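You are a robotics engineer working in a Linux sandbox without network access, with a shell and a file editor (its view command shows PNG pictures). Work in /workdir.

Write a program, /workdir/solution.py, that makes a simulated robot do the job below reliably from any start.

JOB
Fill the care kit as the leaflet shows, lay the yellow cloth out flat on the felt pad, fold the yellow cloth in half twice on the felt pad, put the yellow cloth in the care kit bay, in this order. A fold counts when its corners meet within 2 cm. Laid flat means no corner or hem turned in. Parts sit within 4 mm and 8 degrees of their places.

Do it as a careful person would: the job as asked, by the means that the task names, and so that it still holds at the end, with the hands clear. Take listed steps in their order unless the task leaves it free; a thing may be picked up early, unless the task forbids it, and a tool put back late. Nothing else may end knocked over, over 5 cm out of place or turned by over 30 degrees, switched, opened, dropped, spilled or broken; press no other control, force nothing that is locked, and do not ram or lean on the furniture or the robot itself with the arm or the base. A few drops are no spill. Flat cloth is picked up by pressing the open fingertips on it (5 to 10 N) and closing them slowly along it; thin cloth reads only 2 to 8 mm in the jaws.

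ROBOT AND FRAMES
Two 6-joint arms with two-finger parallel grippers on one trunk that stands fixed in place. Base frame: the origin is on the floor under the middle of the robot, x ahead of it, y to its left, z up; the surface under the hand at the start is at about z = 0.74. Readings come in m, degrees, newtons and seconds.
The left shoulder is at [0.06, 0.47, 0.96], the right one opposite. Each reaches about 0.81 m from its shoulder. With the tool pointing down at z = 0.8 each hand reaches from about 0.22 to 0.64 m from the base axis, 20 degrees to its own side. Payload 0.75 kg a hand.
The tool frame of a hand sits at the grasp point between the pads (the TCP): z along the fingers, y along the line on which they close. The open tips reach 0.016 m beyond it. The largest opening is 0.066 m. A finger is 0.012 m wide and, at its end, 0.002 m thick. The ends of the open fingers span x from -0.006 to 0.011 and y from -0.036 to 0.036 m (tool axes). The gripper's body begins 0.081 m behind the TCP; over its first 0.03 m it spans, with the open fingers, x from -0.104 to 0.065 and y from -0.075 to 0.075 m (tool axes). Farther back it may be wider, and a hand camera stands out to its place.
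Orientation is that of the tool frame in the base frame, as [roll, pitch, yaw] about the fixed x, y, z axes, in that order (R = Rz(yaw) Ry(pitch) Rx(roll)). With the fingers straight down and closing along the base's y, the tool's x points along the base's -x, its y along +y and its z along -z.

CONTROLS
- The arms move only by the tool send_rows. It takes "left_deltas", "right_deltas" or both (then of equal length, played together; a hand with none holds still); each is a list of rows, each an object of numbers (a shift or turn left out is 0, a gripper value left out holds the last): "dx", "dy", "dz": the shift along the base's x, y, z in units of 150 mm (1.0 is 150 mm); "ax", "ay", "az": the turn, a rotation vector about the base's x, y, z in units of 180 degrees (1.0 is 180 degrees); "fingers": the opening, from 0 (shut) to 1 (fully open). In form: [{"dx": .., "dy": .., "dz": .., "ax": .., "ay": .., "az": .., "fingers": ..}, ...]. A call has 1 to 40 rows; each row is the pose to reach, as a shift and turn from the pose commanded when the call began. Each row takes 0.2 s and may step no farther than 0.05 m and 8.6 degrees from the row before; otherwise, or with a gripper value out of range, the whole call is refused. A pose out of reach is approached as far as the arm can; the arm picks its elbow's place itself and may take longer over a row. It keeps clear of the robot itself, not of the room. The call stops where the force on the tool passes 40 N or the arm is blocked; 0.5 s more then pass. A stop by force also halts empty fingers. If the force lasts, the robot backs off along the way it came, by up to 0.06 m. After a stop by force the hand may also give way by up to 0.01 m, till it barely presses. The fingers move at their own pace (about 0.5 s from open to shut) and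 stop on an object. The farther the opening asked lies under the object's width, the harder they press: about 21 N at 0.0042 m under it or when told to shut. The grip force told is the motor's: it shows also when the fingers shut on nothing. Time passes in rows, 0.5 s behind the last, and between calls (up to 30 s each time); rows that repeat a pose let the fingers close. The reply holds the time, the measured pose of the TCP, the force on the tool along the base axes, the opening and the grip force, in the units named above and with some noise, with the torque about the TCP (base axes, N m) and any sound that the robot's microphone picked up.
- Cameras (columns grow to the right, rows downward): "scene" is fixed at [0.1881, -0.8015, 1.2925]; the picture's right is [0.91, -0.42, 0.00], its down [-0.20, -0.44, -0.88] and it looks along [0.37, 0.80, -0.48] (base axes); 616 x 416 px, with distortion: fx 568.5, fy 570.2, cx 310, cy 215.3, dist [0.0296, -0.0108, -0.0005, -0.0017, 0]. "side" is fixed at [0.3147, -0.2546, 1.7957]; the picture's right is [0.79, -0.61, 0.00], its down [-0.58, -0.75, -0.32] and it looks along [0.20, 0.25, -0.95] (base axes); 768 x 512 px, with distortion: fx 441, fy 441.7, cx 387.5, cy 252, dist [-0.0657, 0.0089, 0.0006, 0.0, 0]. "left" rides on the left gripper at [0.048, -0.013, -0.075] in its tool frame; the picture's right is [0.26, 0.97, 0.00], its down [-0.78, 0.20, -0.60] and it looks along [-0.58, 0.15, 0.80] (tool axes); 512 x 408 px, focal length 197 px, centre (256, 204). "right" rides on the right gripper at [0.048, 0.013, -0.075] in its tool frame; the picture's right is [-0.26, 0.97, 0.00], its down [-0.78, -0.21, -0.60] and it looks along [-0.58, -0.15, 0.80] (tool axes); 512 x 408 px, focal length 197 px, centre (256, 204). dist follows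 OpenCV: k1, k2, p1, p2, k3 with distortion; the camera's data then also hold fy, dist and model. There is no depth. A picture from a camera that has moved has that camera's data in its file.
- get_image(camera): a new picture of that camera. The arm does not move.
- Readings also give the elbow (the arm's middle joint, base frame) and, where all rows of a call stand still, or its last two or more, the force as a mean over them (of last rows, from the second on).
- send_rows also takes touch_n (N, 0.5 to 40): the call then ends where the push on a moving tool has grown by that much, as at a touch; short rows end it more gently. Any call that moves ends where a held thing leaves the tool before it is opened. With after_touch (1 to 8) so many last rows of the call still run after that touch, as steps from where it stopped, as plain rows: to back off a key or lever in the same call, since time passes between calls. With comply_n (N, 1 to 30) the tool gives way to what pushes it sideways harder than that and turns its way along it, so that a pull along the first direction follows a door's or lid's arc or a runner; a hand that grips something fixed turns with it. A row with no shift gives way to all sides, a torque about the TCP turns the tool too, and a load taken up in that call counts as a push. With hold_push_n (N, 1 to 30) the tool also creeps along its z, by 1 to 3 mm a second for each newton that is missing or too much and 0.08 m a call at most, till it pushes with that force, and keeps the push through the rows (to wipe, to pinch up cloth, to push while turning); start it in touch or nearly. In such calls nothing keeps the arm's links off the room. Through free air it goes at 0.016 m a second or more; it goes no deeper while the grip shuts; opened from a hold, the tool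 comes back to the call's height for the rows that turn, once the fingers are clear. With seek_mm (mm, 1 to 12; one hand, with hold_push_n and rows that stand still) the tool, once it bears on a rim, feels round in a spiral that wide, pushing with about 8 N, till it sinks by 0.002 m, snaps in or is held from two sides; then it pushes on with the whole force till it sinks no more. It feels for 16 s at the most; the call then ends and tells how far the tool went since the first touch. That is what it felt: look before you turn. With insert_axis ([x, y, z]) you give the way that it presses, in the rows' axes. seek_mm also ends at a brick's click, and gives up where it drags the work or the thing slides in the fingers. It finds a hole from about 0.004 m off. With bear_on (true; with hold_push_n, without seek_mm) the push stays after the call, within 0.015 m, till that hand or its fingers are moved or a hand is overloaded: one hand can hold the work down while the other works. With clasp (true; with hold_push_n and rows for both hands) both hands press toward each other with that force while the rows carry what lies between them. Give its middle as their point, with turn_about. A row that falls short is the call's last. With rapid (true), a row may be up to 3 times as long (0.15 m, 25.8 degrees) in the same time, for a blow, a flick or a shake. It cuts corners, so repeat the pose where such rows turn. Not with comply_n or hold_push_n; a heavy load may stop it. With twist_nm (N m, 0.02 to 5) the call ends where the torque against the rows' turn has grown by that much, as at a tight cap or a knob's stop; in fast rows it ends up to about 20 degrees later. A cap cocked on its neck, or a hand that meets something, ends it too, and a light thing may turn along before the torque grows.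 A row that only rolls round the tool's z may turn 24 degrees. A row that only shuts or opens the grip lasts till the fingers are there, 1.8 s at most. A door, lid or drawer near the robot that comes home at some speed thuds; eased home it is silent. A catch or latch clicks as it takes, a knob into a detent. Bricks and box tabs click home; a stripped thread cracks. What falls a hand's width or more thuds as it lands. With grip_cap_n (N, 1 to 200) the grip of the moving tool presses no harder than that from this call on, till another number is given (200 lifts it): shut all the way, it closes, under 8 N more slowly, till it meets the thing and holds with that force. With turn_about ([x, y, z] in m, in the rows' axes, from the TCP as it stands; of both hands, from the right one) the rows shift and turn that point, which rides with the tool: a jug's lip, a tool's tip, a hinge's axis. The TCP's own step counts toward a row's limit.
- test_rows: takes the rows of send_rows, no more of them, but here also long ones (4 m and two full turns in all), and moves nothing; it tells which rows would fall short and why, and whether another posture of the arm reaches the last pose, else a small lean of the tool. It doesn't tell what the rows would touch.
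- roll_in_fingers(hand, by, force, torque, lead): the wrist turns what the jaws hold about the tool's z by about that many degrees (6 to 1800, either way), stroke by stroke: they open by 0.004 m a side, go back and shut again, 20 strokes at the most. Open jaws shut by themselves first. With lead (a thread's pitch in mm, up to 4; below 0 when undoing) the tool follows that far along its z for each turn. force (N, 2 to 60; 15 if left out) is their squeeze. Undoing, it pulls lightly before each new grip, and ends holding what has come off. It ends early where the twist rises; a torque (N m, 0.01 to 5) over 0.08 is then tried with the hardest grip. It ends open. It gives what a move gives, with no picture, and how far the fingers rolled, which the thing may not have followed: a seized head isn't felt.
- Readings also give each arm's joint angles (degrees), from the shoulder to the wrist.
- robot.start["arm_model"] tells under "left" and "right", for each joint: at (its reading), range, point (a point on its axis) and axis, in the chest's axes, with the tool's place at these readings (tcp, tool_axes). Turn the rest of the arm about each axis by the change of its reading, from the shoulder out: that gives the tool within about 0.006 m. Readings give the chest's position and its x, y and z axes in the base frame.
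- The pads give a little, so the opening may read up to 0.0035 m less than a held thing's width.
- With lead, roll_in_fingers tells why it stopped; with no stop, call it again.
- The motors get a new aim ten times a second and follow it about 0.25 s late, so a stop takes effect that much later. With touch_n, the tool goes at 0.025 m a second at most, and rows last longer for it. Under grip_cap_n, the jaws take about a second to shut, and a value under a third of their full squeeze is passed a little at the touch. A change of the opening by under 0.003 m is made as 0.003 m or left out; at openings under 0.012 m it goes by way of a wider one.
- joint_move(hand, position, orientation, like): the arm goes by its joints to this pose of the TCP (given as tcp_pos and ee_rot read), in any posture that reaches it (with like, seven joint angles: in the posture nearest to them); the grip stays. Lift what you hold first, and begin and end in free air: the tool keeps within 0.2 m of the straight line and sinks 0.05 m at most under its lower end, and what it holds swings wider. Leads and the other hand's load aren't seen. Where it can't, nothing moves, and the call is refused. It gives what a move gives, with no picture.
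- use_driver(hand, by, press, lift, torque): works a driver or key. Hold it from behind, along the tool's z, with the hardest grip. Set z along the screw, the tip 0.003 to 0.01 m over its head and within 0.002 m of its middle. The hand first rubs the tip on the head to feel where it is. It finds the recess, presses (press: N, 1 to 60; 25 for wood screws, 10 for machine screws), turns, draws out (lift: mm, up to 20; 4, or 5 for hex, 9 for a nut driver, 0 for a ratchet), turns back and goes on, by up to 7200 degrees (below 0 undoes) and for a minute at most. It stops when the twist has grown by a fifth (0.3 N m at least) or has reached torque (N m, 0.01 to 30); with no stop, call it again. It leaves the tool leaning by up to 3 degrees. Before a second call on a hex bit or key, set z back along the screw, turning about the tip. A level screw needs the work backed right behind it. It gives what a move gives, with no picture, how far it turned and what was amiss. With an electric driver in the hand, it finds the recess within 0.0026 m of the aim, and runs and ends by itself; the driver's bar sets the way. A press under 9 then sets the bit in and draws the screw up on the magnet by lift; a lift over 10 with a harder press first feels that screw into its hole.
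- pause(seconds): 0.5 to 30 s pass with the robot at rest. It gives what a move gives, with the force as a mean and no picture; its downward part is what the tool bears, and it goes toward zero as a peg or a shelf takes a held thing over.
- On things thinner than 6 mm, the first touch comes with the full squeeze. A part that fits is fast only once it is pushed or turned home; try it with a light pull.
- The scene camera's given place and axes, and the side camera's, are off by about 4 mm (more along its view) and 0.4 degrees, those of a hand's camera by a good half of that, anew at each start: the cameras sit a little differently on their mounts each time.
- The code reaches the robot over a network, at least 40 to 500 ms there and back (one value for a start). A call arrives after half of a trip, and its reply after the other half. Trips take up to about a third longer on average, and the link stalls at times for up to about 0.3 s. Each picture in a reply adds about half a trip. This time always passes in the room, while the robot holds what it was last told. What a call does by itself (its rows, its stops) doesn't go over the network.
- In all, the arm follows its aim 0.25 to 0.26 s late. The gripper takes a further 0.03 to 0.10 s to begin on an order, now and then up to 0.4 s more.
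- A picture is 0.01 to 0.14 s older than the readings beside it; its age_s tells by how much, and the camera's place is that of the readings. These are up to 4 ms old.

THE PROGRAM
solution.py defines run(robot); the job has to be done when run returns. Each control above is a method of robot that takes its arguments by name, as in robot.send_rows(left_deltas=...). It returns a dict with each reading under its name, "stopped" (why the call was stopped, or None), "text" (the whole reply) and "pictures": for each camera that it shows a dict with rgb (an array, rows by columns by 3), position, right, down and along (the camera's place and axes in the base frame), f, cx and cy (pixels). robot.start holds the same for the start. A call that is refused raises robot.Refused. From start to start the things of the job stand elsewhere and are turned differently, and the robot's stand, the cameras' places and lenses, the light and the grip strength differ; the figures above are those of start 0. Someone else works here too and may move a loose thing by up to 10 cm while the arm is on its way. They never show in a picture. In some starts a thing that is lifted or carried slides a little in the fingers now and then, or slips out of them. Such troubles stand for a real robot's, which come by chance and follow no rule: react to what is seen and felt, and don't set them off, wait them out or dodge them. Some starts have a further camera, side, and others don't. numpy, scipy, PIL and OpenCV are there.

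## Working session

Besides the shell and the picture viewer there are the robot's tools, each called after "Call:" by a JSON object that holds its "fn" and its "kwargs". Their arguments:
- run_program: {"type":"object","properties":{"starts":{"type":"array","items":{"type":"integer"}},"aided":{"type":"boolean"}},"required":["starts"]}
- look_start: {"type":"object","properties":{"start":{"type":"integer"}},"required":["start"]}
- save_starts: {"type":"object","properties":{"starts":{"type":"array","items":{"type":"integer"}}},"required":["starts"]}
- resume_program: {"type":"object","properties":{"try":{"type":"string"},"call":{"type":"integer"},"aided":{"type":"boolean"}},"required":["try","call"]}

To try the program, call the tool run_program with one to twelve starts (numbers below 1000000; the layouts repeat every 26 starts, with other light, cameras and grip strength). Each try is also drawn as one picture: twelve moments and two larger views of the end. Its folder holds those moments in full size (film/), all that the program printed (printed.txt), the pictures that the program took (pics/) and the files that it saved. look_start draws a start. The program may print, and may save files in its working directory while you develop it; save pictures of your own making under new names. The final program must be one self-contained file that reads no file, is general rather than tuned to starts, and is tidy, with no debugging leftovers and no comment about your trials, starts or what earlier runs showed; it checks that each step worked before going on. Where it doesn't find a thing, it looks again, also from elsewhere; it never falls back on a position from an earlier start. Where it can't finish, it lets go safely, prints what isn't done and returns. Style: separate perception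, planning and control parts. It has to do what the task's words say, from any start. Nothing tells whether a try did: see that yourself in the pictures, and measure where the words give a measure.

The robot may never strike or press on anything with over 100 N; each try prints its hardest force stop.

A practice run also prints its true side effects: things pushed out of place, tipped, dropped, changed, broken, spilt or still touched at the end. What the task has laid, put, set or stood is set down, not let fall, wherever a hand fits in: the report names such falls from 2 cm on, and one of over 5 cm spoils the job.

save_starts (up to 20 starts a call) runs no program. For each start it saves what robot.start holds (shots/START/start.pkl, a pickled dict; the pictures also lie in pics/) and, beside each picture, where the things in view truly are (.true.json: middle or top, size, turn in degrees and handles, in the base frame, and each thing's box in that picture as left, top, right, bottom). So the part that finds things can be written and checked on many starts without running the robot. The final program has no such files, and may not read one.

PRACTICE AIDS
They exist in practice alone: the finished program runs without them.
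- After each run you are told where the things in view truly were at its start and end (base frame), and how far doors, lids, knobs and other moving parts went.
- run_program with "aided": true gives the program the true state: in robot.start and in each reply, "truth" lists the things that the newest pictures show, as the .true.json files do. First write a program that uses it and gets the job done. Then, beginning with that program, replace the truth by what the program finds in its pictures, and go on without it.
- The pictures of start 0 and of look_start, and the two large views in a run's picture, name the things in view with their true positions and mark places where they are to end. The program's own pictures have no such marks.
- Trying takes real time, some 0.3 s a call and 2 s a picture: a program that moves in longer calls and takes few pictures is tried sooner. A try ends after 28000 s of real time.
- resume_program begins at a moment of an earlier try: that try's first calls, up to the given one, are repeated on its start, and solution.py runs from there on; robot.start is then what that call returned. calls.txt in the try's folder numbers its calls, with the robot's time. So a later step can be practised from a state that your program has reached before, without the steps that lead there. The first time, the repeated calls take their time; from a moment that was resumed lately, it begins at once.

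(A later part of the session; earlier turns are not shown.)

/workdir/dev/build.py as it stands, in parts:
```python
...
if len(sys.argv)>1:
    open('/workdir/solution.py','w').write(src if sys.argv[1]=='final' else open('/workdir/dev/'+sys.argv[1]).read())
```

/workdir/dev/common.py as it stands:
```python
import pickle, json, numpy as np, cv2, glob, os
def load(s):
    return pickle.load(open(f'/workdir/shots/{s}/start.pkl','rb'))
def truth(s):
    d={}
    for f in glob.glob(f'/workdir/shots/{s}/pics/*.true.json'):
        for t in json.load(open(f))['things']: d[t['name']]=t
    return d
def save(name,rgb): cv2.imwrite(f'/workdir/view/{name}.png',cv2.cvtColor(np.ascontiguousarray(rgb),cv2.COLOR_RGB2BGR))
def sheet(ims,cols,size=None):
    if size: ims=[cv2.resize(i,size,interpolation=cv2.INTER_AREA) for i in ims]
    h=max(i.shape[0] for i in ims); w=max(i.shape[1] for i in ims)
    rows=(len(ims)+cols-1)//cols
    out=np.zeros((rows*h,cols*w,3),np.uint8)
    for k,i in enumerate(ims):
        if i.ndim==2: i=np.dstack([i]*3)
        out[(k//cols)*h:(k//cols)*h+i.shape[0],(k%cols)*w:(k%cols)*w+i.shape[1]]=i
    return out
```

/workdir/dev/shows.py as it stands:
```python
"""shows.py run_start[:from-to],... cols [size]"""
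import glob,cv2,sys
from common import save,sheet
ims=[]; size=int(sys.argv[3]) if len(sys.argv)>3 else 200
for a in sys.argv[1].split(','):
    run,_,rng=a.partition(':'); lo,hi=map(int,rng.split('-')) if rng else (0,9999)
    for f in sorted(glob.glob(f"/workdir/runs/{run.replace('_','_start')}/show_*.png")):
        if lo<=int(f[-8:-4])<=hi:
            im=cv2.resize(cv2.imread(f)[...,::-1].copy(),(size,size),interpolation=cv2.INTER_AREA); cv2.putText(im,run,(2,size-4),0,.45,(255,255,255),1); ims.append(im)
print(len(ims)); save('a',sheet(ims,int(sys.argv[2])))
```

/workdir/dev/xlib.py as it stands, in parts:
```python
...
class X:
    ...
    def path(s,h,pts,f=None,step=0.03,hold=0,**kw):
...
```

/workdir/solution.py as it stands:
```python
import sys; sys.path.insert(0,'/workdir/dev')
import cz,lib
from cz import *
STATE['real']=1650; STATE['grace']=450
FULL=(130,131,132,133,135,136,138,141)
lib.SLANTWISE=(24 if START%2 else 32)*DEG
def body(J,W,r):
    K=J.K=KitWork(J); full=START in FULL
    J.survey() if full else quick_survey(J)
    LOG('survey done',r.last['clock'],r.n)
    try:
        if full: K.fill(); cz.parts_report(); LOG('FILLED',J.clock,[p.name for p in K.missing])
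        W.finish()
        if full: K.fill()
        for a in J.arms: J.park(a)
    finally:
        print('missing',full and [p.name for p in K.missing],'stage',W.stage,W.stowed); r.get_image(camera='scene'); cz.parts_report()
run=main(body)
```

View /workdir/view/a.png

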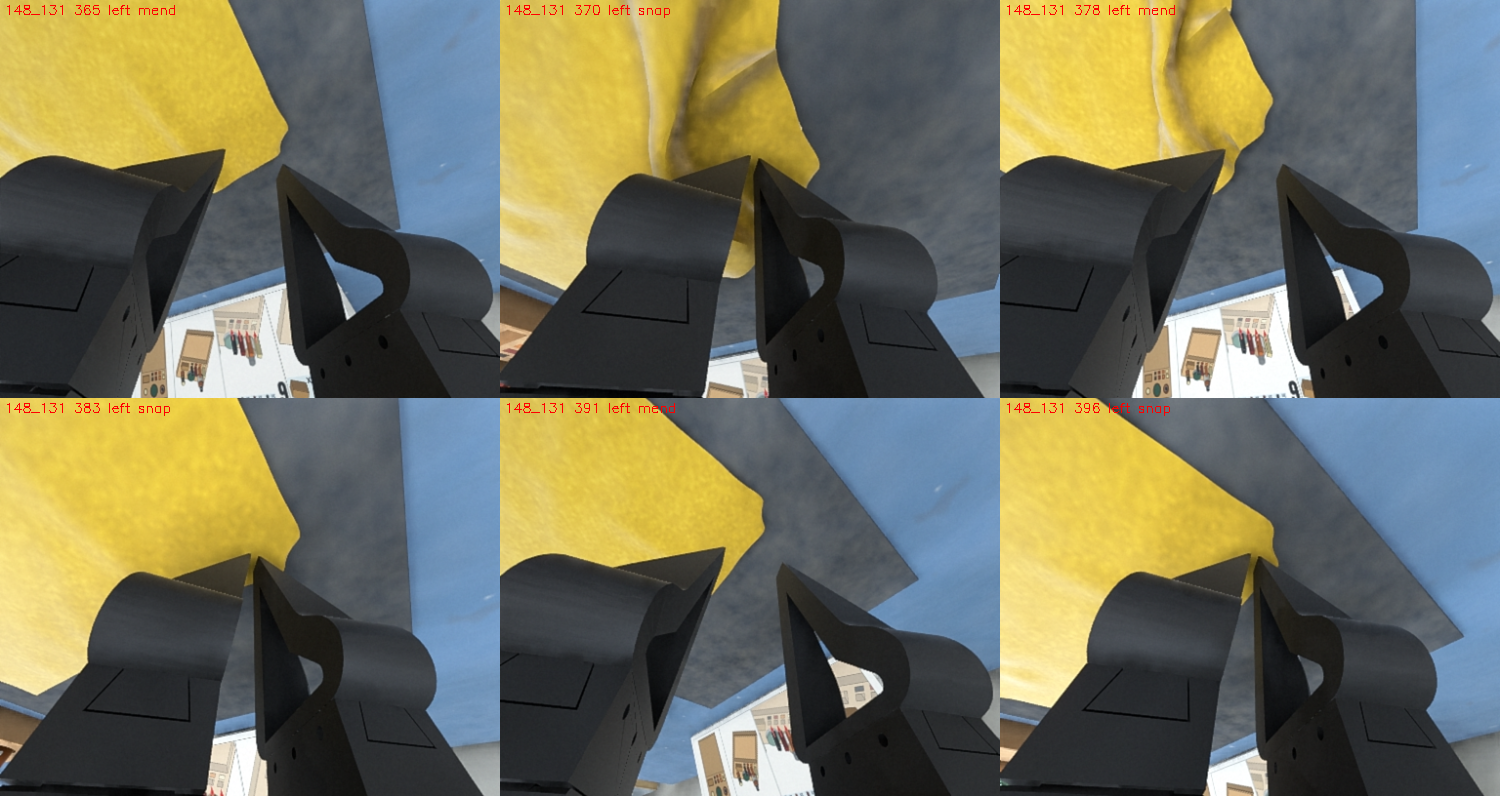

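```bash
cd /workdir/dev; python shows.py 148_131:0-363,148_142:0-112,148_141:0-340,148_138:0-380,148_132:0-420 5 280; for s in 131 142 141 138 132 135 143 146 148; do echo "== $s"; sed '/lay_flat/q' ../runs/148_start$s/log.txt | grep -E "^  pinch|^  tip|^  apex|spread|MISHAP" | cut -c1-120; grep -E "^shape" ../runs/148_start$s/log.txt | sed -n 2p | cut -c1-300; done
```

```text
28
== 131
  pinch left None [-46, 22, -10] [-1.0, -2.0, 3.0] gap 0.0025
  tip [ 0.07 -0.04  0.  ] 0.8 hem...
  pinch right None [-21, 33, -1] [3.0, 0.0, 4.0] gap 0.0022
  apex [ 0.18  0.07 -0.  ] [0.17 0.25] 0.8 T
  pinch left 0.4 [23, 0, -4] [3.0, 4.0, 2.0] gap 0.0029
  spread 0.66 True
  pinch right 0.4 [-27, -11, -20] [-2.0, 2.0, 2.0] gap 0.0025
shape 0.984 [283. 279.] [275, 277, 259, 275] 0.97 [0.4, 0.6, 2.3, 0.7] [[1, 0], [3, -2], [-1, 16], [1, 3]] (1.0, [[0, 0, 0], [261, -10, 3], [282, -268, 3], [9, -271, 6]], [259, 261, 271, 273, 363, 389])
== 142
  pinch left None [-64, 30, -15] [-1.0, -0.0, 4.0] gap 0.0077
  tip [0.07 0.   0.  ] 1.0 hem...
  pinch right None [-65, 28, -22] [-1.0, 2.0, 5.0] gap 0.0024
  apex [ 0.23  0.04 -0.  ] [0.22 0.26] 0.6 T
  pinch left 0.3 [15, -2, -21] [3.0, 3.0, 3.0] gap 0.0024
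  spread 0.63 True
  pinch right 0.4 [-30, -11, -19] [-2.0, 5.0, 4.0] gap 0.0024
shape 0.978 [286. 280.] [272, 251, 278, 273] 0.96 [0.3, 0.7, 2.8, 0.5] [[-3, -2], [2, -7], [21, -9], [-1, -2]] (0.98, [[0, 0, 0], [-16, 253, 11], [-271, 276, -6], [-267, 3, -2]], [254, 257, 267, 273, 354, 387])
== 141
  pinch left None [-38, 4, -6] [0.0, -1.0, 4.0] gap 0.002
  tip [ 0.07  0.02 -0.  ] 0.9 hem...
  pinch right None [-65, 27, -23] [1.0, 1.0, 4.0] gap 0.0027
  apex [ 0.21  0.06 -0.  ] [0.22 0.3 ] 0.6 T
  pinch left 0.2 [21, -1, -21] [3.0, 3.0, 3.0] gap 0.0023
  spread 0.64 True
  pinch right 0.3 [-25, -12, -18] [-3.0, 4.0, 4.0] gap 0.002
shape 0.967 [284. 278.] [275, 260, 252, 272] 0.96 [0.5, 0.7, inf, 0.3] [[3, -3], [10, -7], [21, 21], [5, -4]] (0.97, [[0, 0, 0], [-34, 231, -11], [-269, 275, -8], [-268, 3, -10]], [234, 239, 268, 272, 327, 385])
== 138
MISHAP stopped (right hand): the force on the tool passed its limit at 40 N (the readings are from after the stop); the 
  pinch left None [-36, -24, -8] [-1.0, -1.0, 3.0] gap 0.0034
  tip [0.08 0.   0.  ] 1.2 hem...
  pinch right None [-63, -2, -1] [4.0, -1.0, 3.0] gap 0.0024
  apex [ 0.21  0.05 -0.  ] [0.22 0.3 ] 0.6 T
  pinch left 0.4 [20, -2, -21] [4.0, 2.0, 4.0] gap 0.0027
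  spread 0.59 True
  pinch right 0.4 [-23, -12, -6] [-1.0, 2.0, 3.0] gap 0.0024
shape 0.966 [282. 278.] [268, 273, 277, 274] 0.97 [0.4, 0.4, 0.6, 0.5] [[2, -2], [7, -4], [9, 0], [4, -3]] (0.98, [[0, 0, 0], [29, 267, -3], [-242, 298, -9], [-262, 24, -11]], [263, 269, 273, 275, 379, 384])
== 132
  pinch left None [-34, -13, -4] [1.0, -1.0, 2.0] gap 0.0086
  tip [ 0.1  -0.04 -0.  ] 1.1 ins...
MISHAP stopped (right hand): the force on the tool passed its limit at 40 N (the readings are from after the stop); the 
  pinch left None [16, 3, -3] [3.0, 2.0, 5.0] gap 0.002
  tip [ 0.11  0.02 -0.  ] 0.5 hem...
  pinch right None [-26, -14, -3] [2.0, 1.0, 4.0] gap 0.002
  apex [ 0.16 -0.02 -0.  ] [0.08 0.17] 0.8 T
  pinch left 0.8 [26, 1, -20] [1.0, 2.0, 2.0] gap 0.0023
  spread 0.74 True
  pinch right 0.4 [-28, 4, -2] [-2.0, 3.0, 2.0] gap 0.0026
shape 0.305 [111. 265.] [78, 248, 74, 218] 0.82 [inf, 1.2, 2.0, 2.5] [[-40, 37], [29, 1], [74, -2], [0, 5]] (0.32, [[0, 0, 0], [49, -122, -26], [68, -63, -22], [45, 125, -26]], [62, 95, 134, 135, 189, 247])
== 135
  pinch left None [-49, -15, -6] [1.0, -2.0, 3.0] gap 0.0013
  tip [ 0.06 -0.04 -0.  ] 0.7 hem...
  pinch right None [-3, -25, -4] [-0.0, 1.0, 2.0] gap 0.002
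  apex [ 0.13 -0.03 -0.  ] [0.17 0.04] 0.5 T
  pinch left 0.6 [25, -10, -4] [3.0, 1.0, 3.0] gap 0.003
  spread 0.32 False
  pinch right 2.4 [-14, -17, -13] [1.0, 1.0, 3.0] gap 0.0086
shape 0.879 [279. 274.] [234, 276, 274, 266] 0.9 [0.2, 0.4, 0.6, 0.7] [[0, -1], [-2, -5], [4, -5], [2, -3]] (0.89, [[0, 0, 0], [272, -19, 3], [231, -291, 3], [-4, -267, 1]], [236, 267, 273, 275, 371, 372])
== 143
  pinch left None [-58, 7, -8] [1.0, -2.0, 2.0] gap 0.0018
  tip [ 0.07 -0.01 -0.  ] 0.6 hem...
  pinch right None [-26, 32, -11] [1.0, 2.0, 5.0] gap 0.002
  apex [ 0.21  0.01 -0.  ] [0.24 0.19] 0.7 T
  pinch left 0.5 [23, 0, -20] [3.0, 2.0, 3.0] gap 0.0029
  spread 0.57 True
  pinch right 0.3 [-18, -10, -12] [-5.0, 6.0, 6.0] gap 0.0027
shape 0.876 [288. 275.] [276, 205, 291, 270] 0.87 [0.3, 0.5, 0.9, 0.3] [[2, -2], [9, -6], [58, -37], [4, -5]] (0.89, [[0, 0, 0], [-24, 234, -10], [-248, 288, -11], [-268, 17, -10]], [230, 235, 269, 272, 327, 380])
== 146
  pinch left None [-45, -17, -6] [0.0, -0.0, 3.0] gap 0.0014
  tip [ 0.06 -0.04 -0.  ] 1.0 hem...
  pinch right None [-35, 5, -1] [3.0, -0.0, 4.0] gap 0.0025
  apex [ 0.22  0.03 -0.  ] [0.25 0.28] 0.6 T
  pinch left 0.2 [23, 0, -16] [3.0, 3.0, 3.0] gap 0.0029
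  spread 0.69 True
  pinch right 0.4 [-20, -15, -14] [-4.0, 4.0, 4.0] gap 0.0022
shape 0.943 [283. 279.] [268, 229, 288, 273] 0.94 [0.4, 0.4, 0.7, 0.4] [[3, -6], [8, -9], [45, -31], [4, -7]] (0.95, [[0, 0, 0], [-7, 249, -2], [-245, 296, -9], [-262, 23, -10]], [243, 249, 263, 274, 341, 384])
== 148
  pinch left None [-54, -4, -12] [1.0, -1.0, 4.0] gap 0.0034
  tip [ 0.05 -0.   -0.  ] 0.3 hem...
  pinch right None [-20, 36, -1] [-1.0, 0.0, 2.0] gap 0.0025
  apex [ 0.19 -0.   -0.  ] [0.26 0.17] 0.5 T
  pinch left 0.3 [19, -7, -20] [2.0, 2.0, 2.0] gap 0.0029
  spread 0.6 True
  pinch right 0.3 [-24, -4, -5] [-1.0, 4.0, 4.0] gap 0.0025
shape 0.879 [282. 275.] [267, 218, 282, 275] 0.89 [0.5, 0.4, 1.0, 0.3] [[-1, 1], [5, 0], [47, -7], [0, 1]] (0.88, [[0, 0, 0], [-21, 224, -11], [-246, 291, -11], [-261, 17, -14]], [225, 235, 262, 274, 317, 381])
```

View /workdir/view/a.png

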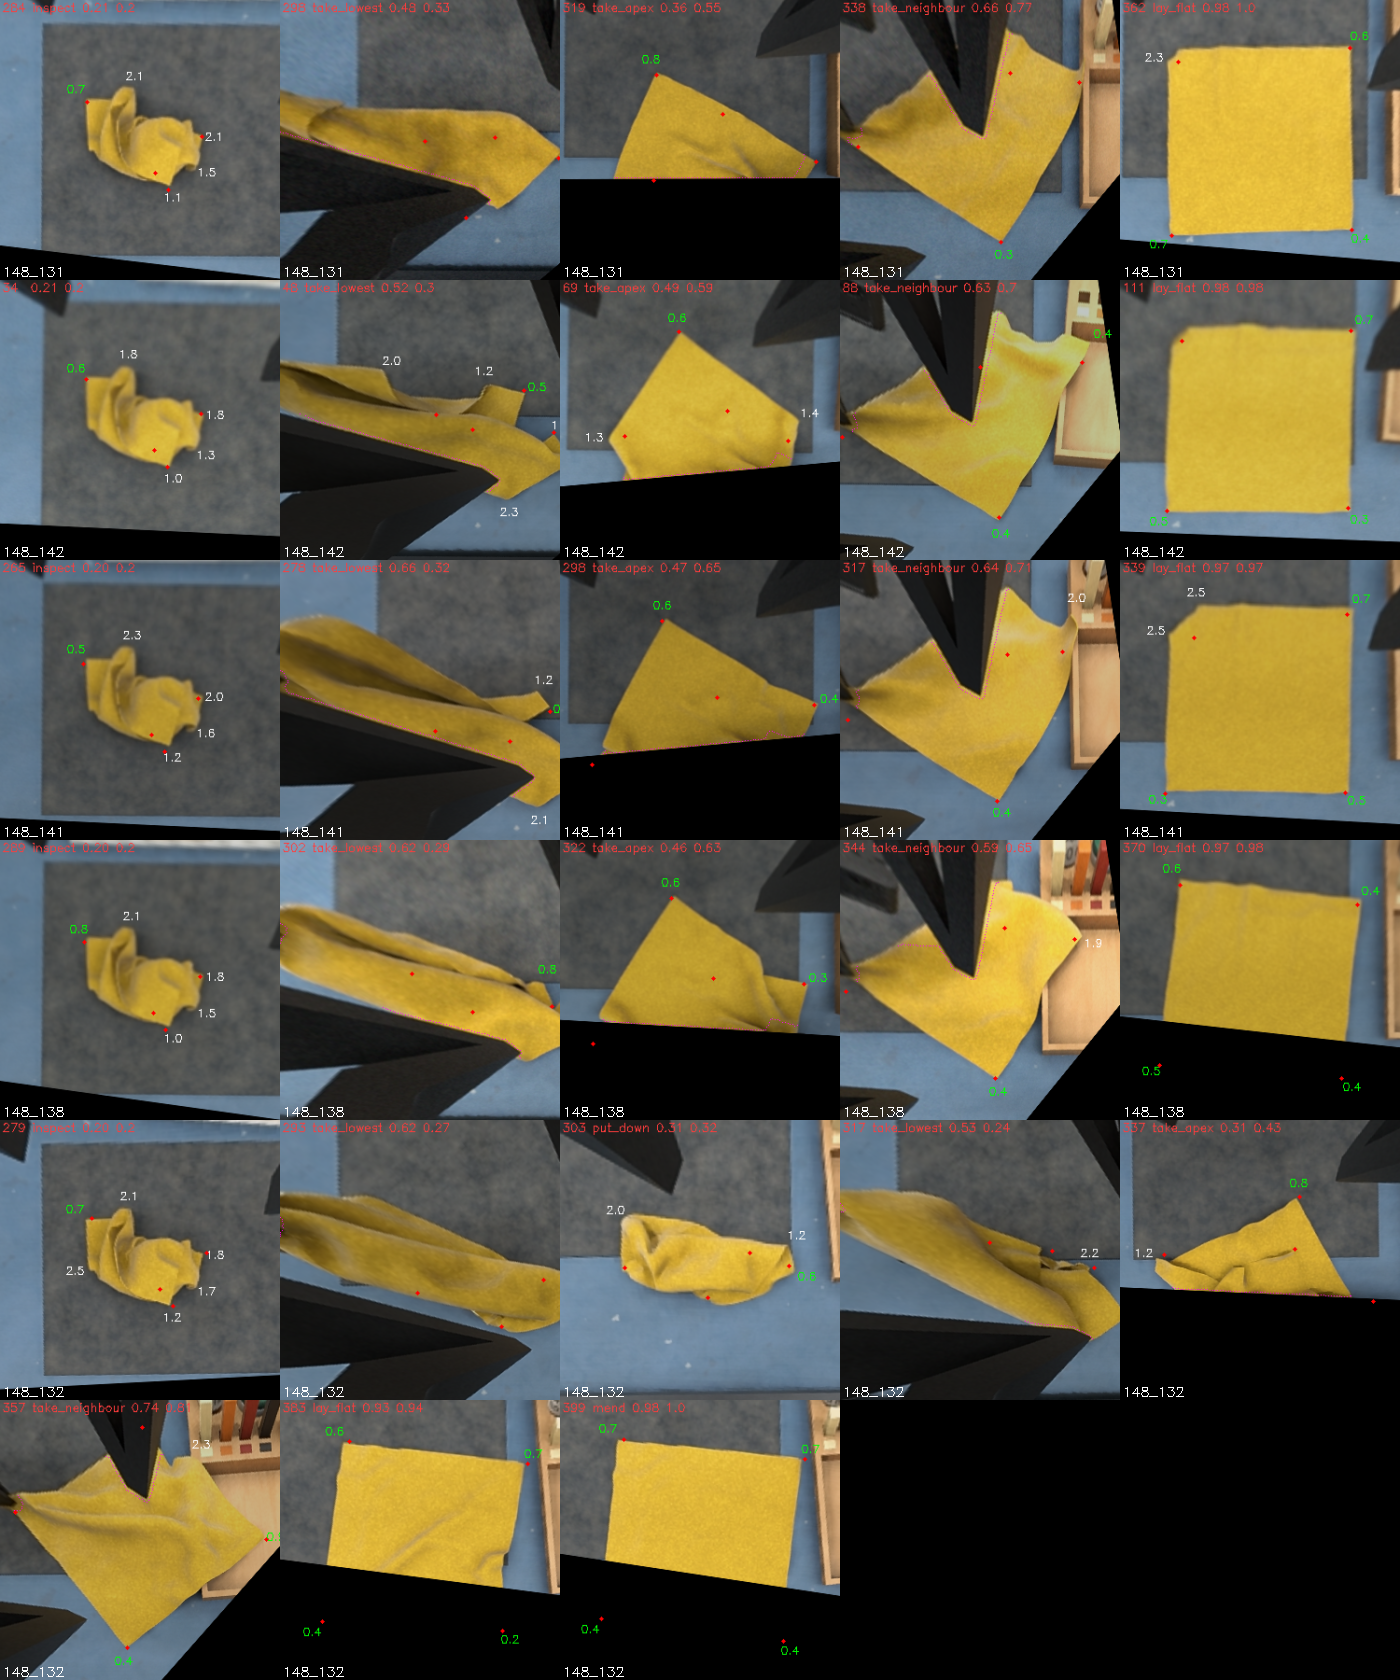

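```bash
cd /workdir/dev; python shows.py 148_143:60-200,148_146:60-200,148_148:60-200,148_141:330-420 7 220; for s in 143 146 148 135; do echo "== $s"; sed -n '/lay_flat/,$p' ../runs/148_start$s/log.txt | grep -E "^shape|  mend|lane|span|MISHAP|take_low" | cut -c1-130 | head -24; done
```

```text
25
== 143
lane [0.346 0.162 0.743] -6 3.6
  span 0.213
lane [0.346 0.162 0.743] -6 3.5
shape 0.876 [288. 275.] [276, 205, 291, 270] 0.87 [0.3, 0.5, 0.9, 0.3] [[2, -2], [9, -6], [58, -37], [4, -5]] (0.89, [[0, 0, 0], [
  mend False 0.9 [  8. -72.] [-36. -50.] [56, 35, -4]
shape 0.859 [282. 268.] [279, 223, 277, 268] 0.89 [0.3, 0.7, 0.5, 0.5] [[2, -3], [11, -6], [62, -8], [5, -4]] (0.86, [[0, 0, 0], [
  mend True 0.5 [ -1. -51.] [ -7. -49.] [55, 43, -4]
shape 0.781 [280. 269.] [277, 200, 234, 269] 0.81 [0.3, 0.7, 0.8, 0.3] [[2, -4], [9, -8], [5, -6], [5, -5]] (0.79, [[0, 0, 0], [-3
lane [0.346 0.152 0.743] -6 3.6
  span 0.207
lane [0.346 0.162 0.743] -6 3.4
shape 0.893 [282. 276.] [275, 222, 283, 271] 0.9 [0.9, 0.5, 0.7, 0.5] [[4, -2], [8, -6], [62, -21], [4, -4]] (0.9, [[0, 0, 0], [-3
  mend False 0.7 [ -1. -57.] [-11. -55.] [68, 35, -4]
shape 0.871 [283. 275.] [278, 225, 279, 272] 0.88 [0.6, 0.8, 0.7, 0.4] [[2, -3], [10, -8], [65, -4], [4, -2]] (0.88, [[0, 0, 0], [
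  mend True 0.7 [ -2. -53.] [-12. -52.] [65, 49, -4]
shape 0.766 [282. 272.] [277, 188, 251, 272] 0.78 [0.5, 0.6, 0.9, 0.3] [[3, -3], [10, -8], [14, -4], [4, -5]] (0.77, [[0, 0, 0], [
[216] t=412 take_lowest
lane [ 0.3  -0.02  0.74] 82 0.3
lane [0.356 0.163 0.743] 0 0.5
  span 0.188
lane [0.356 0.173 0.743] 0 0.4
lane [0.425 0.002 0.743] 55 1.5
  span 0.3
lane [ 0.435 -0.018  0.743] 55 2.3
== 146
lane [0.297 0.22  0.743] -6 3.7
  span 0.206
lane [0.287 0.23  0.743] -6 3.8
shape 0.943 [283. 279.] [268, 229, 288, 273] 0.94 [0.4, 0.4, 0.7, 0.4] [[3, -6], [8, -9], [45, -31], [4, -7]] (0.95, [[0, 0, 0], [
  mend False 0.7 [  3. -53.] [-13. -45.] [47, 22, -11]
shape 0.958 [279. 280.] [276, 247, 278, 271] 0.96 [0.5, 0.7, 1.2, 0.5] [[2, -7], [10, -12], [48, -11], [5, -7]] (0.96, [[0, 0, 0],
  mend True 1.2 [ -3. -33.] [-14. -29.] [49, 23, -20]
shape 0.838 [279. 277.] [274, 209, 243, 276] 0.85 [0.3, 0.6, 3.1, 0.3] [[3, -7], [10, -11], [17, -14], [4, -7]] (0.84, [[0, 0, 0],
lane [0.287 0.22  0.743] -6 3.9
  span 0.196
lane [0.287 0.22  0.743] -6 4.0
shape 0.865 [278. 272.] [244, 217, 269, 270] 0.9 [0.3, inf, inf, 0.4] [[2, -4], [40, 6], [19, -8], [4, -5]] (0.86, [[0, 0, 0], [67
shape 0.925 [278. 282.] [250, 265, 268, 272] 0.93 [0.2, 0.8, inf, 0.3] [[2, -4], [6, -12], [18, -6], [4, -5]] (0.93, [[0, 0, 0], [
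  mend True inf [-19. -21.] [-19. -20.] [40, 12, -25]
shape 0.795 [279. 275.] [249, 216, 240, 271] 0.81 [0.4, 0.8, 2.1, 0.3] [[2, -4], [7, -11], [21, -12], [5, -6]] (0.8, [[0, 0, 0], [
[210] t=397 take_lowest
lane [ 0.29 -0.01  0.74] 77 1.1
lane [0.317 0.221 0.743] -1 0.2
  span 0.212
lane [0.317 0.221 0.743] -1 0.2
lane [0.375 0.051 0.743] 54 1.7
  span 0.164
lane [0.395 0.041 0.743] 54 2.0
== 148
lane [0.282 0.228 0.743] -5 4.1
  span 0.212
lane [0.282 0.238 0.743] -5 4.8
shape 0.879 [282. 275.] [267, 218, 282, 275] 0.89 [0.5, 0.4, 1.0, 0.3] [[-1, 1], [5, 0], [47, -7], [0, 1]] (0.88, [[0, 0, 0], [-21
  mend False 1.0 [ -2. -61.] [-13. -55.] [53, 53, -4]
shape 0.854 [278. 274.] [273, 223, 274, 274] 0.88 [0.4, 0.8, 0.9, 0.8] [[0, 3], [8, -1], [45, 10], [-2, 4]] (0.85, [[0, 0, 0], [-5
  mend True 0.9 [-10. -55.] [-15. -52.] [52, 66, -4]
shape 0.728 [276. 272.] [268, 139, 273, 274] 0.76 [0.6, 0.5, 1.1, 0.4] [[0, 1], [7, 0], [43, -26], [-1, 1]] (0.73, [[0, 0, 0], [-4
lane [0.282 0.218 0.743] -5 5.1
  span 0.205
lane [0.282 0.228 0.743] -5 5.9
shape 0.945 [283. 278.] [271, 223, 287, 274] 0.94 [0.3, 0.5, 2.3, 0.4] [[0, 2], [4, -2], [35, -34], [-1, 2]] (0.95, [[0, 0, 0], [1
  mend True 2.3 [  0. -59.] [-27. -34.] [42, 25, -4]
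shape 0.714 [279. 276.] [269, 171, 240, 276] 0.73 [0.5, 0.4, 1.0, 0.2] [[-1, 3], [4, -2], [-1, 4], [-1, 1]] (0.73, [[0, 0, 0], [-2
[187] t=343 take_lowest
lane [0.28 0.01 0.74] 72 18.2
lane [0.302 0.248 0.743] 0 0.2
  span 0.266
lane [0.302 0.248 0.743] 0 0.2
lane [0.382 0.048 0.743] 55 8.5
  span 0.163
lane [0.392 0.048 0.743] 55 9.0
lane [0.282 0.228 0.743] -5 4.3
  span 0.201
== 135
lane [0.304 0.151 0.743] 0 3.0
  span 0.195
lane [0.294 0.171 0.743] 0 2.9
shape 0.879 [279. 274.] [234, 276, 274, 266] 0.9 [0.2, 0.4, 0.6, 0.7] [[0, -1], [-2, -5], [4, -5], [2, -3]] (0.89, [[0, 0, 0], [27
  mend False 0.2 [-30.   0.] [-30.  -3.] [-29, 3, -2]
shape 0.945 [280. 276.] [268, 276, 274, 268] 0.96 [0.3, 0.4, 0.6, 0.7] [[0, -1], [-2, -4], [3, -4], [1, -2]] (0.97, [[0, 0, 0], [2
shape 0.963 [283. 277.] [277, 276, 272, 268] 0.96 [0.4, 0.7, 0.7, 0.7] [[-1, -4], [0, -3], [2, -5], [2, -1]] (0.98, [[0, 0, 0], [2
lane [0.404 0.191 0.743] 0 0.0
shape 0.498 [141. 289.] [136, 292, 138, 276] 0.96 [0.8, 0.6, 0.6, 0.5] [[-3, -4], [133, -7], [137, 9], [0, -4]] (0.5, [[0, 0, 0], 
shape 0.265 [153. 146.] [146, 135, 145, 131] 0.93 [1.6, 1.0, 0.8, 0.7] [[-1, -4], [127, 3], [134, 127], [0, 127]] (0.26, [[0, 0, 0
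shape 0.27 [151. 152.] [145, 136, 145, 122] 0.92 [2.6, 0.5, 0.8, 0.4] [[-1, 3], [124, -19], [152, 107], [24, 122]] (0.27, [[0, 0, 
```

View /workdir/view/a.png

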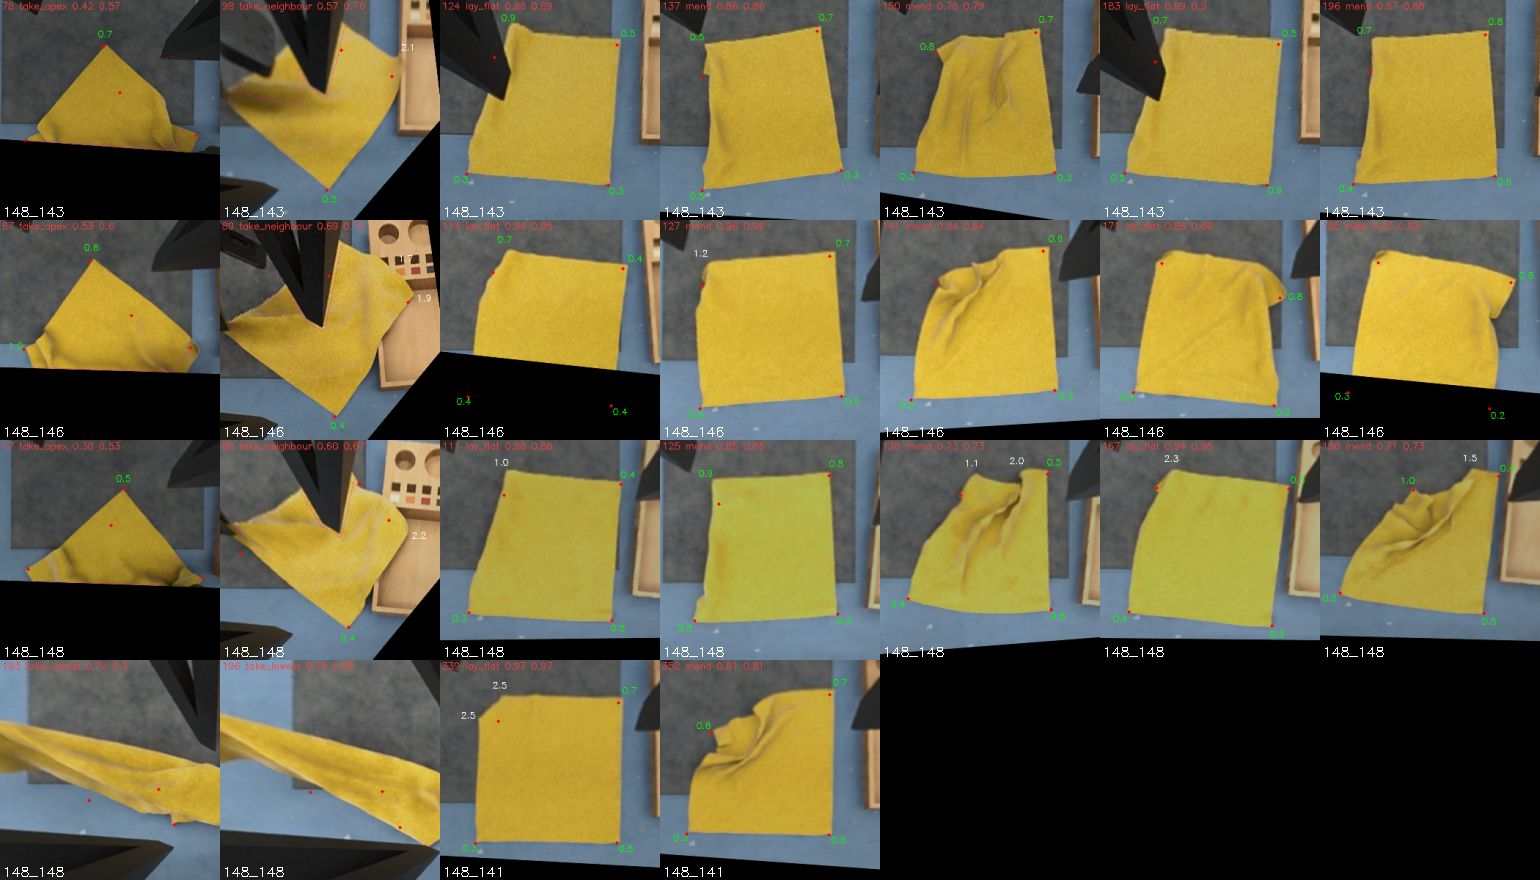

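```bash
cd /workdir/runs; python - <<'E'
import glob,re,os
for d in sorted(glob.glob('1[0-4][0-9]_start*')):
    f=d+'/log.txt'
    if not os.path.exists(f): continue
    L=open(f).read().split('\n')
    src=open(d+'/solution.py').read()
    for i,l in enumerate(L):
        if l.endswith(' lay_flat'):
            blk=L[i+1:i+12]
            sh=next((b for b in blk if b.startswith('shape')),None)
            if not sh or any('MISHAP' in b for b in blk[:blk.index(sh)]): continue
            lane=[b for b in blk[:blk.index(sh)] if b.startswith('lane')]
            span=[b for b in blk if 'span' in b]
            m=re.match(r'shape (\S+) \[.*?\] (\[.*?\]) \S+ (\[.*?\])',sh)
            pre=[x for x in L[max(0,i-6):i] if 'pinch' in x]
            print(d.replace('_start',':'),'re' if any('pinch left' in x for x in pre[-1:]) else '  ',lane[-1][5:] if lane else '',span[0][7:] if span else '',m.group(1),m.group(2),m.group(3),sh[sh.rfind('['):-1])
E
grep -n "FLAT *=" -A1 /workdir/dev/*.py | cut -c1-220 | head -40
```

```text
100:1    [0.304 0.138 0.743] 0 2.3 0.208 0.958 [268, 263, 273, 273] [0.6, 0.8, 1.4, 0.5] [256, 258, 268, 271, 356, 388]
100:1 re [0.304 0.138 0.743] 0 2.3 0.206 0.975 [271, 278, 268, 274] [0.5, 0.8, 0.9, 0.4] [269, 269, 272, 276, 380, 388]
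100:13    [0.346 0.163 0.743] -5 3.3 0.203 0.964 [267, 251, 281, 273] [0.7, 0.4, 1.5, 0.4] [246, 259, 265, 271, 349, 386]
100:13 re [0.346 0.163 0.743] -5 3.3 0.208 0.981 [272, 259, 278, 273] [0.3, 0.5, 2.3, 0.4] [261, 262, 270, 274, 366, 387]
100:13 re [0.346 0.163 0.743] -5 3.3 0.208 0.97 [268, 263, 283, 274] [0.6, 0.5, 0.5, 0.3] [257, 266, 267, 273, 364, 388]
100:16    [0.296 0.221 0.743] -6 3.6 0.201 0.918 [267, 233, 281, 268] [0.2, 0.7, 0.7, 0.3] [225, 266, 270, 271, 354, 375]
100:16 re [0.286 0.221 0.743] -6 3.8 0.192 0.891 [244, 255, 256, 257] [2.1, 0.9, 2.3, 0.5] [234, 245, 254, 258, 326, 374]
100:6    [0.3   0.137 0.743] 0 2.3 0.204 0.9 [267, 246, 268, 274] [0.4, 0.6, 1.1, 0.5] [237, 244, 261, 273, 342, 374]
100:6 re [0.3   0.137 0.743] 0 2.3 0.198 0.933 [254, 268, 277, 272] [0.3, 0.6, 1.2, 0.3] [246, 264, 265, 271, 369, 371]
100:6 re [0.3   0.137 0.743] 0 2.3 0.198 0.986 [274, 269, 278, 272] [0.3, 0.6, 1.1, 0.3] [265, 265, 265, 271, 372, 382]
101:1 re [0.304 0.137 0.743] 0 2.3 0.205 0.976 [272, 276, 268, 273] [0.5, 1.1, 1.2, 0.2] [266, 267, 273, 274, 379, 385]
101:2    [0.281 0.22  0.743] -4 4.5 0.204 0.946 [271, 223, 284, 271] [0.4, 0.7, 1.9, 0.4] [214, 233, 262, 271, 307, 377]
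101:2 re [0.281 0.22  0.743] -4 4.4 0.2 0.956 [269, 237, 279, 271] [0.3, 0.6, 2.6, 0.4] [239, 246, 263, 272, 342, 377]
101:5    [0.305 0.161 0.743] -1 2.5 0.192 0.483 [95, 179, 350, 271] [0.3, inf, 2.1, 2.2] [29, 241, 258, 267, 270, 341]
101:8    [0.295 0.213 0.743] -6 3.3 0.194 0.938 [266, 269, 270, 263] [0.9, 0.7, 0.4, 0.6] [262, 262, 264, 270, 362, 386]
102:0    [0.3   0.18  0.743] 0 2.3 0.219 0.985 [280, 265, 278, 273] [0.5, 0.6, 0.6, 0.5] [256, 272, 273, 275, 377, 384]
102:10    [0.285 0.227 0.743] -5 5.8 0.207 0.916 [269, 279, 243, 275] [0.4, 0.5, 0.5, 1.5] [244, 265, 268, 277, 364, 381]
102:13    [0.346 0.173 0.743] -5 3.2 0.22 0.96 [265, 268, 278, 273] [0.4, 0.3, 0.6, 0.3] [264, 270, 274, 275, 377, 388]
102:13    [0.346 0.173 0.743] -5 3.2 0.225 0.934 [252, 269, 275, 269] [0.5, 0.6, 1.7, 0.7] [250, 266, 268, 268, 371, 372]
102:3    [0.298 0.264 0.743] -10 21.8 0.215 0.898 [269, 225, 271, 270] [0.5, 1.7, 0.9, 0.7] [227, 249, 273, 275, 326, 389]
102:4    [0.298 0.227 0.743] -6 3.2 0.225 0.96 [260, 270, 277, 264] [0.4, 1.0, 0.8, 0.5] [259, 265, 267, 275, 371, 382]
102:5    [0.305 0.172 0.743] -1 2.3 0.202 0.921 [267, 248, 268, 275] [0.5, 0.5, 0.5, 0.8] [225, 262, 266, 270, 342, 379]
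102:5 re [0.305 0.172 0.743] -1 2.3 0.206 0.979 [271, 279, 276, 274] [0.3, 0.7, 0.6, 0.6] [271, 271, 273, 276, 383, 389]
102:6    [0.3   0.136 0.743] 0 2.3 0.211 0.94 [270, 250, 270, 270] [0.5, 1.0, 1.5, 0.5] [247, 269, 271, 271, 367, 381]
102:6 re [0.3   0.136 0.743] 0 2.3 0.197 0.969 [270, 269, 272, 271] [0.3, 1.0, 0.6, 0.3] [267, 270, 271, 272, 380, 383]
102:8    [0.295 0.214 0.743] -6 3.4 0.198 0.507 [324, 31, 238, 270] [0.5, 1.2, 1.1, 0.4] [55, 188, 229, 235, 271, 322]
102:8    [0.295 0.224 0.743] -6 3.2 0.206 0.857 [246, 229, 270, 259] [0.3, 2.6, 0.9, 0.6] [210, 245, 264, 270, 311, 381]
105:0 re [0.3   0.169 0.743] 0 2.4 0.202 0.903 [254, 271, 260, 268] [0.3, 0.6, 1.6, 0.4] [249, 256, 259, 270, 356, 375]
105:0 re [0.3   0.169 0.743] 0 2.4 0.196 0.921 [253, 264, 281, 269] [0.3, 0.5, 0.6, 0.3] [248, 250, 270, 271, 364, 371]
106:0    [0.299 0.169 0.743] 0 2.4 0.205 0.927 [254, 249, 257, 272] [0.3, 1.0, inf, 0.4] [227, 246, 261, 272, 348, 362]
113:52    [0.299 0.167 0.743] 0 2.4 0.202 0.89 [265, 214, 286, 275] [0.7, 1.2, 0.8, 0.4] [229, 236, 262, 276, 317, 386]
113:52 re [0.299 0.177 0.743] 0 2.3 0.209 0.931 [274, 224, 284, 274] [0.4, 0.8, 2.2, 0.5] [238, 259, 270, 275, 350, 386]
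113:52 re [0.299 0.177 0.743] 0 2.3 0.205 0.931 [276, 223, 284, 273] [0.4, 0.7, 2.5, 0.4] [235, 256, 269, 274, 344, 385]
113:53    [0.304 0.137 0.743] 0 2.3 0.205 0.949 [273, 255, 268, 271] [0.5, 0.7, 0.8, 0.3] [255, 261, 264, 272, 369, 375]
113:53 re [0.304 0.137 0.743] 0 2.3 0.205 0.961 [272, 260, 270, 271] [0.4, 0.7, 0.9, 0.5] [259, 260, 264, 270, 368, 377]
113:53    [0.304 0.137 0.743] 0 2.3 0.222 0.963 [276, 264, 276, 272] [0.5, 0.8, 0.8, 0.4] [264, 266, 268, 271, 376, 378]
113:54    [0.281 0.228 0.743] -4 3.8 0.209 0.955 [264, 249, 279, 271] [0.9, 0.4, 0.9, 0.4] [239, 262, 265, 273, 349, 384]
113:56    [0.298 0.217 0.743] -5 3.3 0.213 0.719 [277, 168, 283, 253] [0.5, 0.5, 1.8, 2.0] [130, 247, 250, 251, 276, 368]
113:56    [0.298 0.216 0.743] -5 3.4 0.214 0.946 [261, 258, 267, 271] [0.8, 0.9, 1.7, 0.9] [254, 262, 266, 269, 357, 385]
113:56 re [0.298 0.216 0.743] -5 3.3 0.199 0.928 [264, 222, 282, 272] [0.4, 0.9, 1.6, 0.5] [233, 265, 265, 268, 342, 384]
113:56    [0.298 0.216 0.743] -5 3.3 0.2 0.874 [269, 203, 274, 268] [0.3, 0.7, 1.0, 1.3] [201, 249, 268, 270, 315, 377]
113:57    [0.305 0.171 0.743] -1 2.3 0.208 0.737 [278, 174, 270, 265] [0.2, 0.9, 1.0, 2.7] [125, 235, 255, 273, 279, 377]
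113:57    [0.305 0.171 0.743] -1 2.3 0.202 0.962 [274, 246, 287, 273] [0.3, 0.7, 0.5, 0.4] [234, 269, 272, 273, 352, 388]
113:57 re [0.305 0.172 0.743] -1 2.3 0.202 0.97 [272, 258, 283, 272] [0.3, 0.7, 0.8, 0.2] [254, 269, 269, 273, 365, 388]
113:57 re [0.305 0.162 0.743] -1 2.6 0.196 0.965 [266, 256, 282, 271] [0.3, 0.8, 1.0, 0.3] [260, 268, 272, 272, 371, 387]
113:58    [0.301 0.137 0.743] 0 2.3 0.205 0.785 [271, 181, 293, 251] [0.5, 0.8, 1.7, 2.8] [131, 247, 267, 272, 273, 374]
113:58    [0.301 0.137 0.743] 0 2.3 0.208 0.974 [272, 264, 277, 272] [0.4, 1.0, 0.8, 0.4] [260, 272, 273, 276, 378, 387]
113:58    [0.302 0.137 0.743] 0 2.3 0.203 0.946 [261, 245, 283, 274] [0.6, 1.1, 1.2, 0.4] [239, 262, 270, 272, 352, 385]
113:58 re [0.302 0.137 0.743] 0 2.3 0.213 0.969 [270, 260, 279, 267] [0.5, 0.9, 0.7, 0.3] [261, 267, 270, 273, 371, 386]
113:60    [0.296 0.223 0.743] -6 3.2 0.206 0.721 [272, 173, 268, 258] [0.4, 1.1, 1.2, 2.9] [123, 235, 262, 266, 277, 381]
113:60    [0.296 0.233 0.743] -6 3.2 0.232 0.927 [262, 277, 257, 270] [1.0, 0.5, 0.7, 0.3] [259, 264, 270, 272, 369, 385]
113:62    [0.284 0.237 0.743] -5 5.4 0.225 0.699 [271, 126, 310, 269] [0.3, 0.9, 1.4, 1.6] [150, 233, 241, 269, 271, 383]
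113:62    [0.295 0.247 0.743] -10 5.6 0.191 0.644 [274, 107, 317, 248] [0.2, 0.5, 2.2, 2.6] [147, 239, 242, 248, 268, 370]
113:62    [0.285 0.237 0.743] -5 5.1 0.221 0.863 [244, 263, 252, 271] [0.3, 0.3, 1.0, 0.2] [221, 252, 265, 272, 327, 386]
113:65    [0.347 0.163 0.743] -5 3.3 0.211 0.912 [266, 222, 292, 275] [0.4, 0.3, 1.3, 0.4] [223, 263, 264, 276, 339, 383]
113:65    [0.347 0.163 0.743] -5 3.3 0.211 0.959 [261, 267, 267, 275] [0.5, 0.5, 0.9, 0.4] [260, 265, 265, 275, 366, 386]
113:65 re [0.346 0.164 0.743] -5 3.3 0.206 0.962 [262, 269, 267, 274] [0.4, 0.6, 0.8, 0.4] [261, 265, 267, 273, 369, 384]
113:68    [0.296 0.23  0.743] -6 3.6 0.217 0.959 [264, 274, 272, 269] [0.4, 0.5, 0.4, 0.4] [264, 271, 271, 273, 379, 384]
113:70    [0.282 0.236 0.743] -5 4.1 0.216 0.885 [269, 223, 279, 273] [0.3, 0.6, 1.1, 0.3] [235, 240, 265, 277, 333, 382]
113:70 re [0.282 0.236 0.743] -5 4.5 0.209 0.891 [272, 222, 277, 270] [0.3, 0.9, 1.1, 0.3] [235, 242, 271, 272, 333, 384]
113:70 re [0.282 0.226 0.743] -5 5.4 0.203 0.893 [270, 231, 279, 273] [0.5, 0.5, 0.7, 0.3] [237, 244, 268, 274, 340, 381]
113:73    [0.282 0.237 0.743] -6 9.5 0.213 0.969 [272, 275, 273, 271] [0.5, 0.6, 0.5, 0.4] [268, 272, 273, 273, 378, 390]
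136:55    [0.298 0.264 0.743] -10 22.2 0.212 0.952 [265, 250, 279, 274] [0.5, 1.6, 0.5, 0.4] [239, 261, 271, 275, 363, 376]
136:55    [0.298 0.254 0.743] -10 22.5 0.195 0.891 [218, 253, 281, 270] [0.7, 0.9, 0.9, 0.2] [197, 235, 267, 271, 336, 345]
136:79    [0.304 0.147 0.743] 0 2.3 0.202 0.945 [269, 243, 268, 273] [0.5, 0.5, 2.2, 0.3] [236, 269, 273, 274, 354, 389]
136:80    [0.281 0.22  0.743] -4 4.7 0.206 0.955 [274, 260, 275, 267] [0.6, 0.8, 0.6, 0.3] [260, 268, 269, 274, 374, 383]
136:82    [0.297 0.237 0.743] -5 3.2 0.242 0.777 [174, 273, 274, 293] [1.3, 0.6, 0.6, 3.1] [122, 227, 261, 268, 271, 379]
136:82    [0.298 0.216 0.743] -5 3.4 0.203 0.903 [237, 256, 272, 269] [0.4, 1.4, 0.6, 0.9] [227, 248, 267, 272, 335, 379]
136:83    [0.305 0.172 0.743] -1 2.4 0.203 0.964 [262, 277, 276, 277] [0.7, 0.5, 0.5, 0.3] [254, 270, 272, 275, 375, 383]
136:85    [0.307 0.142 0.743] -1 2.3 0.21 0.927 [257, 265, 272, 257] [1.0, 0.6, 1.3, 0.5] [257, 258, 264, 275, 360, 385]
136:89    [0.307 0.163 0.743] 0 2.5 0.198 0.896 [265, 232, 272, 271] [0.3, 0.3, 1.2, 0.3] [234, 243, 265, 272, 326, 387]
136:89    [0.307 0.173 0.743] 0 2.5 0.21 0.897 [272, 278, 235, 274] [0.5, 0.5, 0.6, 1.9] [235, 253, 267, 273, 342, 383]
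136:90    [0.3   0.175 0.743] 0 2.4 0.201 0.887 [263, 273, 242, 273] [0.6, 0.5, 0.7, 0.2] [240, 260, 270, 271, 351, 385]
136:90    [0.3   0.175 0.743] 0 2.4 0.207 0.915 [281, 223, 262, 271] [0.3, 0.7, inf, 0.3] [208, 249, 267, 271, 323, 376]
142:105    [0.304 0.147 0.743] 0 2.3 0.209 0.974 [275, 274, 259, 271] [0.2, 0.6, 2.3, 0.3] [254, 264, 271, 274, 361, 390]
142:106 re [0.281 0.221 0.743] -4 4.7 0.204 0.697 [198, 269, 190, 262] [1.4, 0.3, inf, 1.6] [179, 200, 266, 268, 314, 339]
142:107    [0.298 0.264 0.743] -10 22.4 0.21 0.964 [273, 254, 262, 271] [0.3, 1.1, inf, 0.3] [236, 249, 267, 272, 344, 378]
142:109    [0.306 0.171 0.743] -1 2.5 0.213 0.974 [276, 271, 276, 275] [0.5, 0.7, 0.4, 0.3] [268, 272, 274, 274, 384, 386]
142:110    [0.3   0.147 0.743] 0 2.3 0.255 0.774 [277, 241, 190, 276] [0.6, 0.7, 1.0, 1.0] [108, 236, 249, 265, 272, 349]
142:112 re [0.296 0.215 0.743] -6 3.7 0.199 0.732 [237, 274, 231, 223] [1.5, 0.5, 0.8, 2.7] [231, 233, 244, 273, 328, 365]
142:114    [0.294 0.237 0.743] -10 5.9 0.178 0.37 [273, 197, 65, 228] [2.7, 0.8, 0.5, 0.3] [99, 142, 208, 230, 233, 252]
142:117    [0.346 0.153 0.743] -5 3.8 0.195 0.724 [219, 207, 275, 219] [0.6, 1.5, 0.7, 0.3] [173, 189, 221, 274, 290, 307]
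142:120    [0.286 0.221 0.743] -6 4.1 0.198 0.956 [276, 273, 276, 261] [0.5, 0.4, 0.4, 0.5] [264, 273, 274, 274, 378, 389]
142:121 re [0.395 0.145 0.743] -10 2.1 0.209 0.634 [219, 252, 177, 251] [1.6, 0.6, 0.6, inf] [160, 191, 228, 257, 266, 341]
148:131    [0.305 0.146 0.743] 0 2.3 0.216 0.984 [275, 277, 259, 275] [0.4, 0.6, 2.3, 0.7] [259, 261, 271, 273, 363, 389]
148:132    [0.281 0.23  0.743] -4 4.6 0.206 0.931 [256, 274, 275, 269] [0.2, 0.7, 0.6, 0.4] [254, 271, 271, 274, 367, 389]
148:135    [0.294 0.171 0.743] 0 2.9 0.195 0.879 [234, 276, 274, 266] [0.2, 0.4, 0.6, 0.7] [236, 267, 273, 275, 371, 372]
148:138    [0.296 0.223 0.743] -6 3.3 0.21 0.966 [268, 273, 277, 274] [0.4, 0.4, 0.6, 0.5] [263, 269, 273, 275, 379, 384]
148:141    [0.307 0.162 0.743] 0 2.5 0.204 0.967 [275, 260, 252, 272] [0.5, 0.7, inf, 0.3] [234, 239, 268, 272, 327, 385]
148:142    [0.301 0.175 0.743] -1 2.4 0.207 0.978 [272, 251, 278, 273] [0.3, 0.7, 2.8, 0.5] [254, 257, 267, 273, 354, 387]
148:142 re [0.301 0.175 0.743] -1 2.4 0.21 0.978 [270, 267, 260, 274] [0.4, 0.6, inf, 0.4] [251, 252, 265, 272, 349, 385]
148:143    [0.346 0.162 0.743] -6 3.5 0.213 0.876 [276, 205, 291, 270] [0.3, 0.5, 0.9, 0.3] [230, 235, 269, 272, 327, 380]
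148:143 re [0.346 0.162 0.743] -6 3.4 0.207 0.893 [275, 222, 283, 271] [0.9, 0.5, 0.7, 0.5] [222, 238, 271, 273, 319, 385]
148:146    [0.287 0.23  0.743] -6 3.8 0.206 0.943 [268, 229, 288, 273] [0.4, 0.4, 0.7, 0.4] [243, 249, 263, 274, 341, 384]
148:146 re [0.287 0.22  0.743] -6 4.0 0.196 0.865 [244, 217, 269, 270] [0.3, inf, inf, 0.4] [207, 236, 255, 271, 335, 348]
148:148    [0.282 0.238 0.743] -5 4.8 0.212 0.879 [267, 218, 282, 275] [0.5, 0.4, 1.0, 0.3] [225, 235, 262, 274, 317, 381]
148:148 re [0.282 0.228 0.743] -5 5.9 0.205 0.945 [271, 223, 287, 274] [0.3, 0.5, 2.3, 0.4] [243, 252, 266, 274, 344, 386]
148:148    [0.282 0.228 0.743] -5 5.2 0.201 0.869 [256, 247, 235, 258] [2.2, inf, 1.9, 1.4] [219, 230, 240, 242, 306, 350]
/workdir/dev/lib.py:1833:FLAT = Lay([(0.335, 0.29), (0.335, 0.25), (0.265, 0.215), (0.08, 0.035), (INSET, 0.007)], (45, -45), (45, -80),
/workdir/dev/lib.py-1834-           _across(0, 0.31), _NEAR_CORNERS)
```

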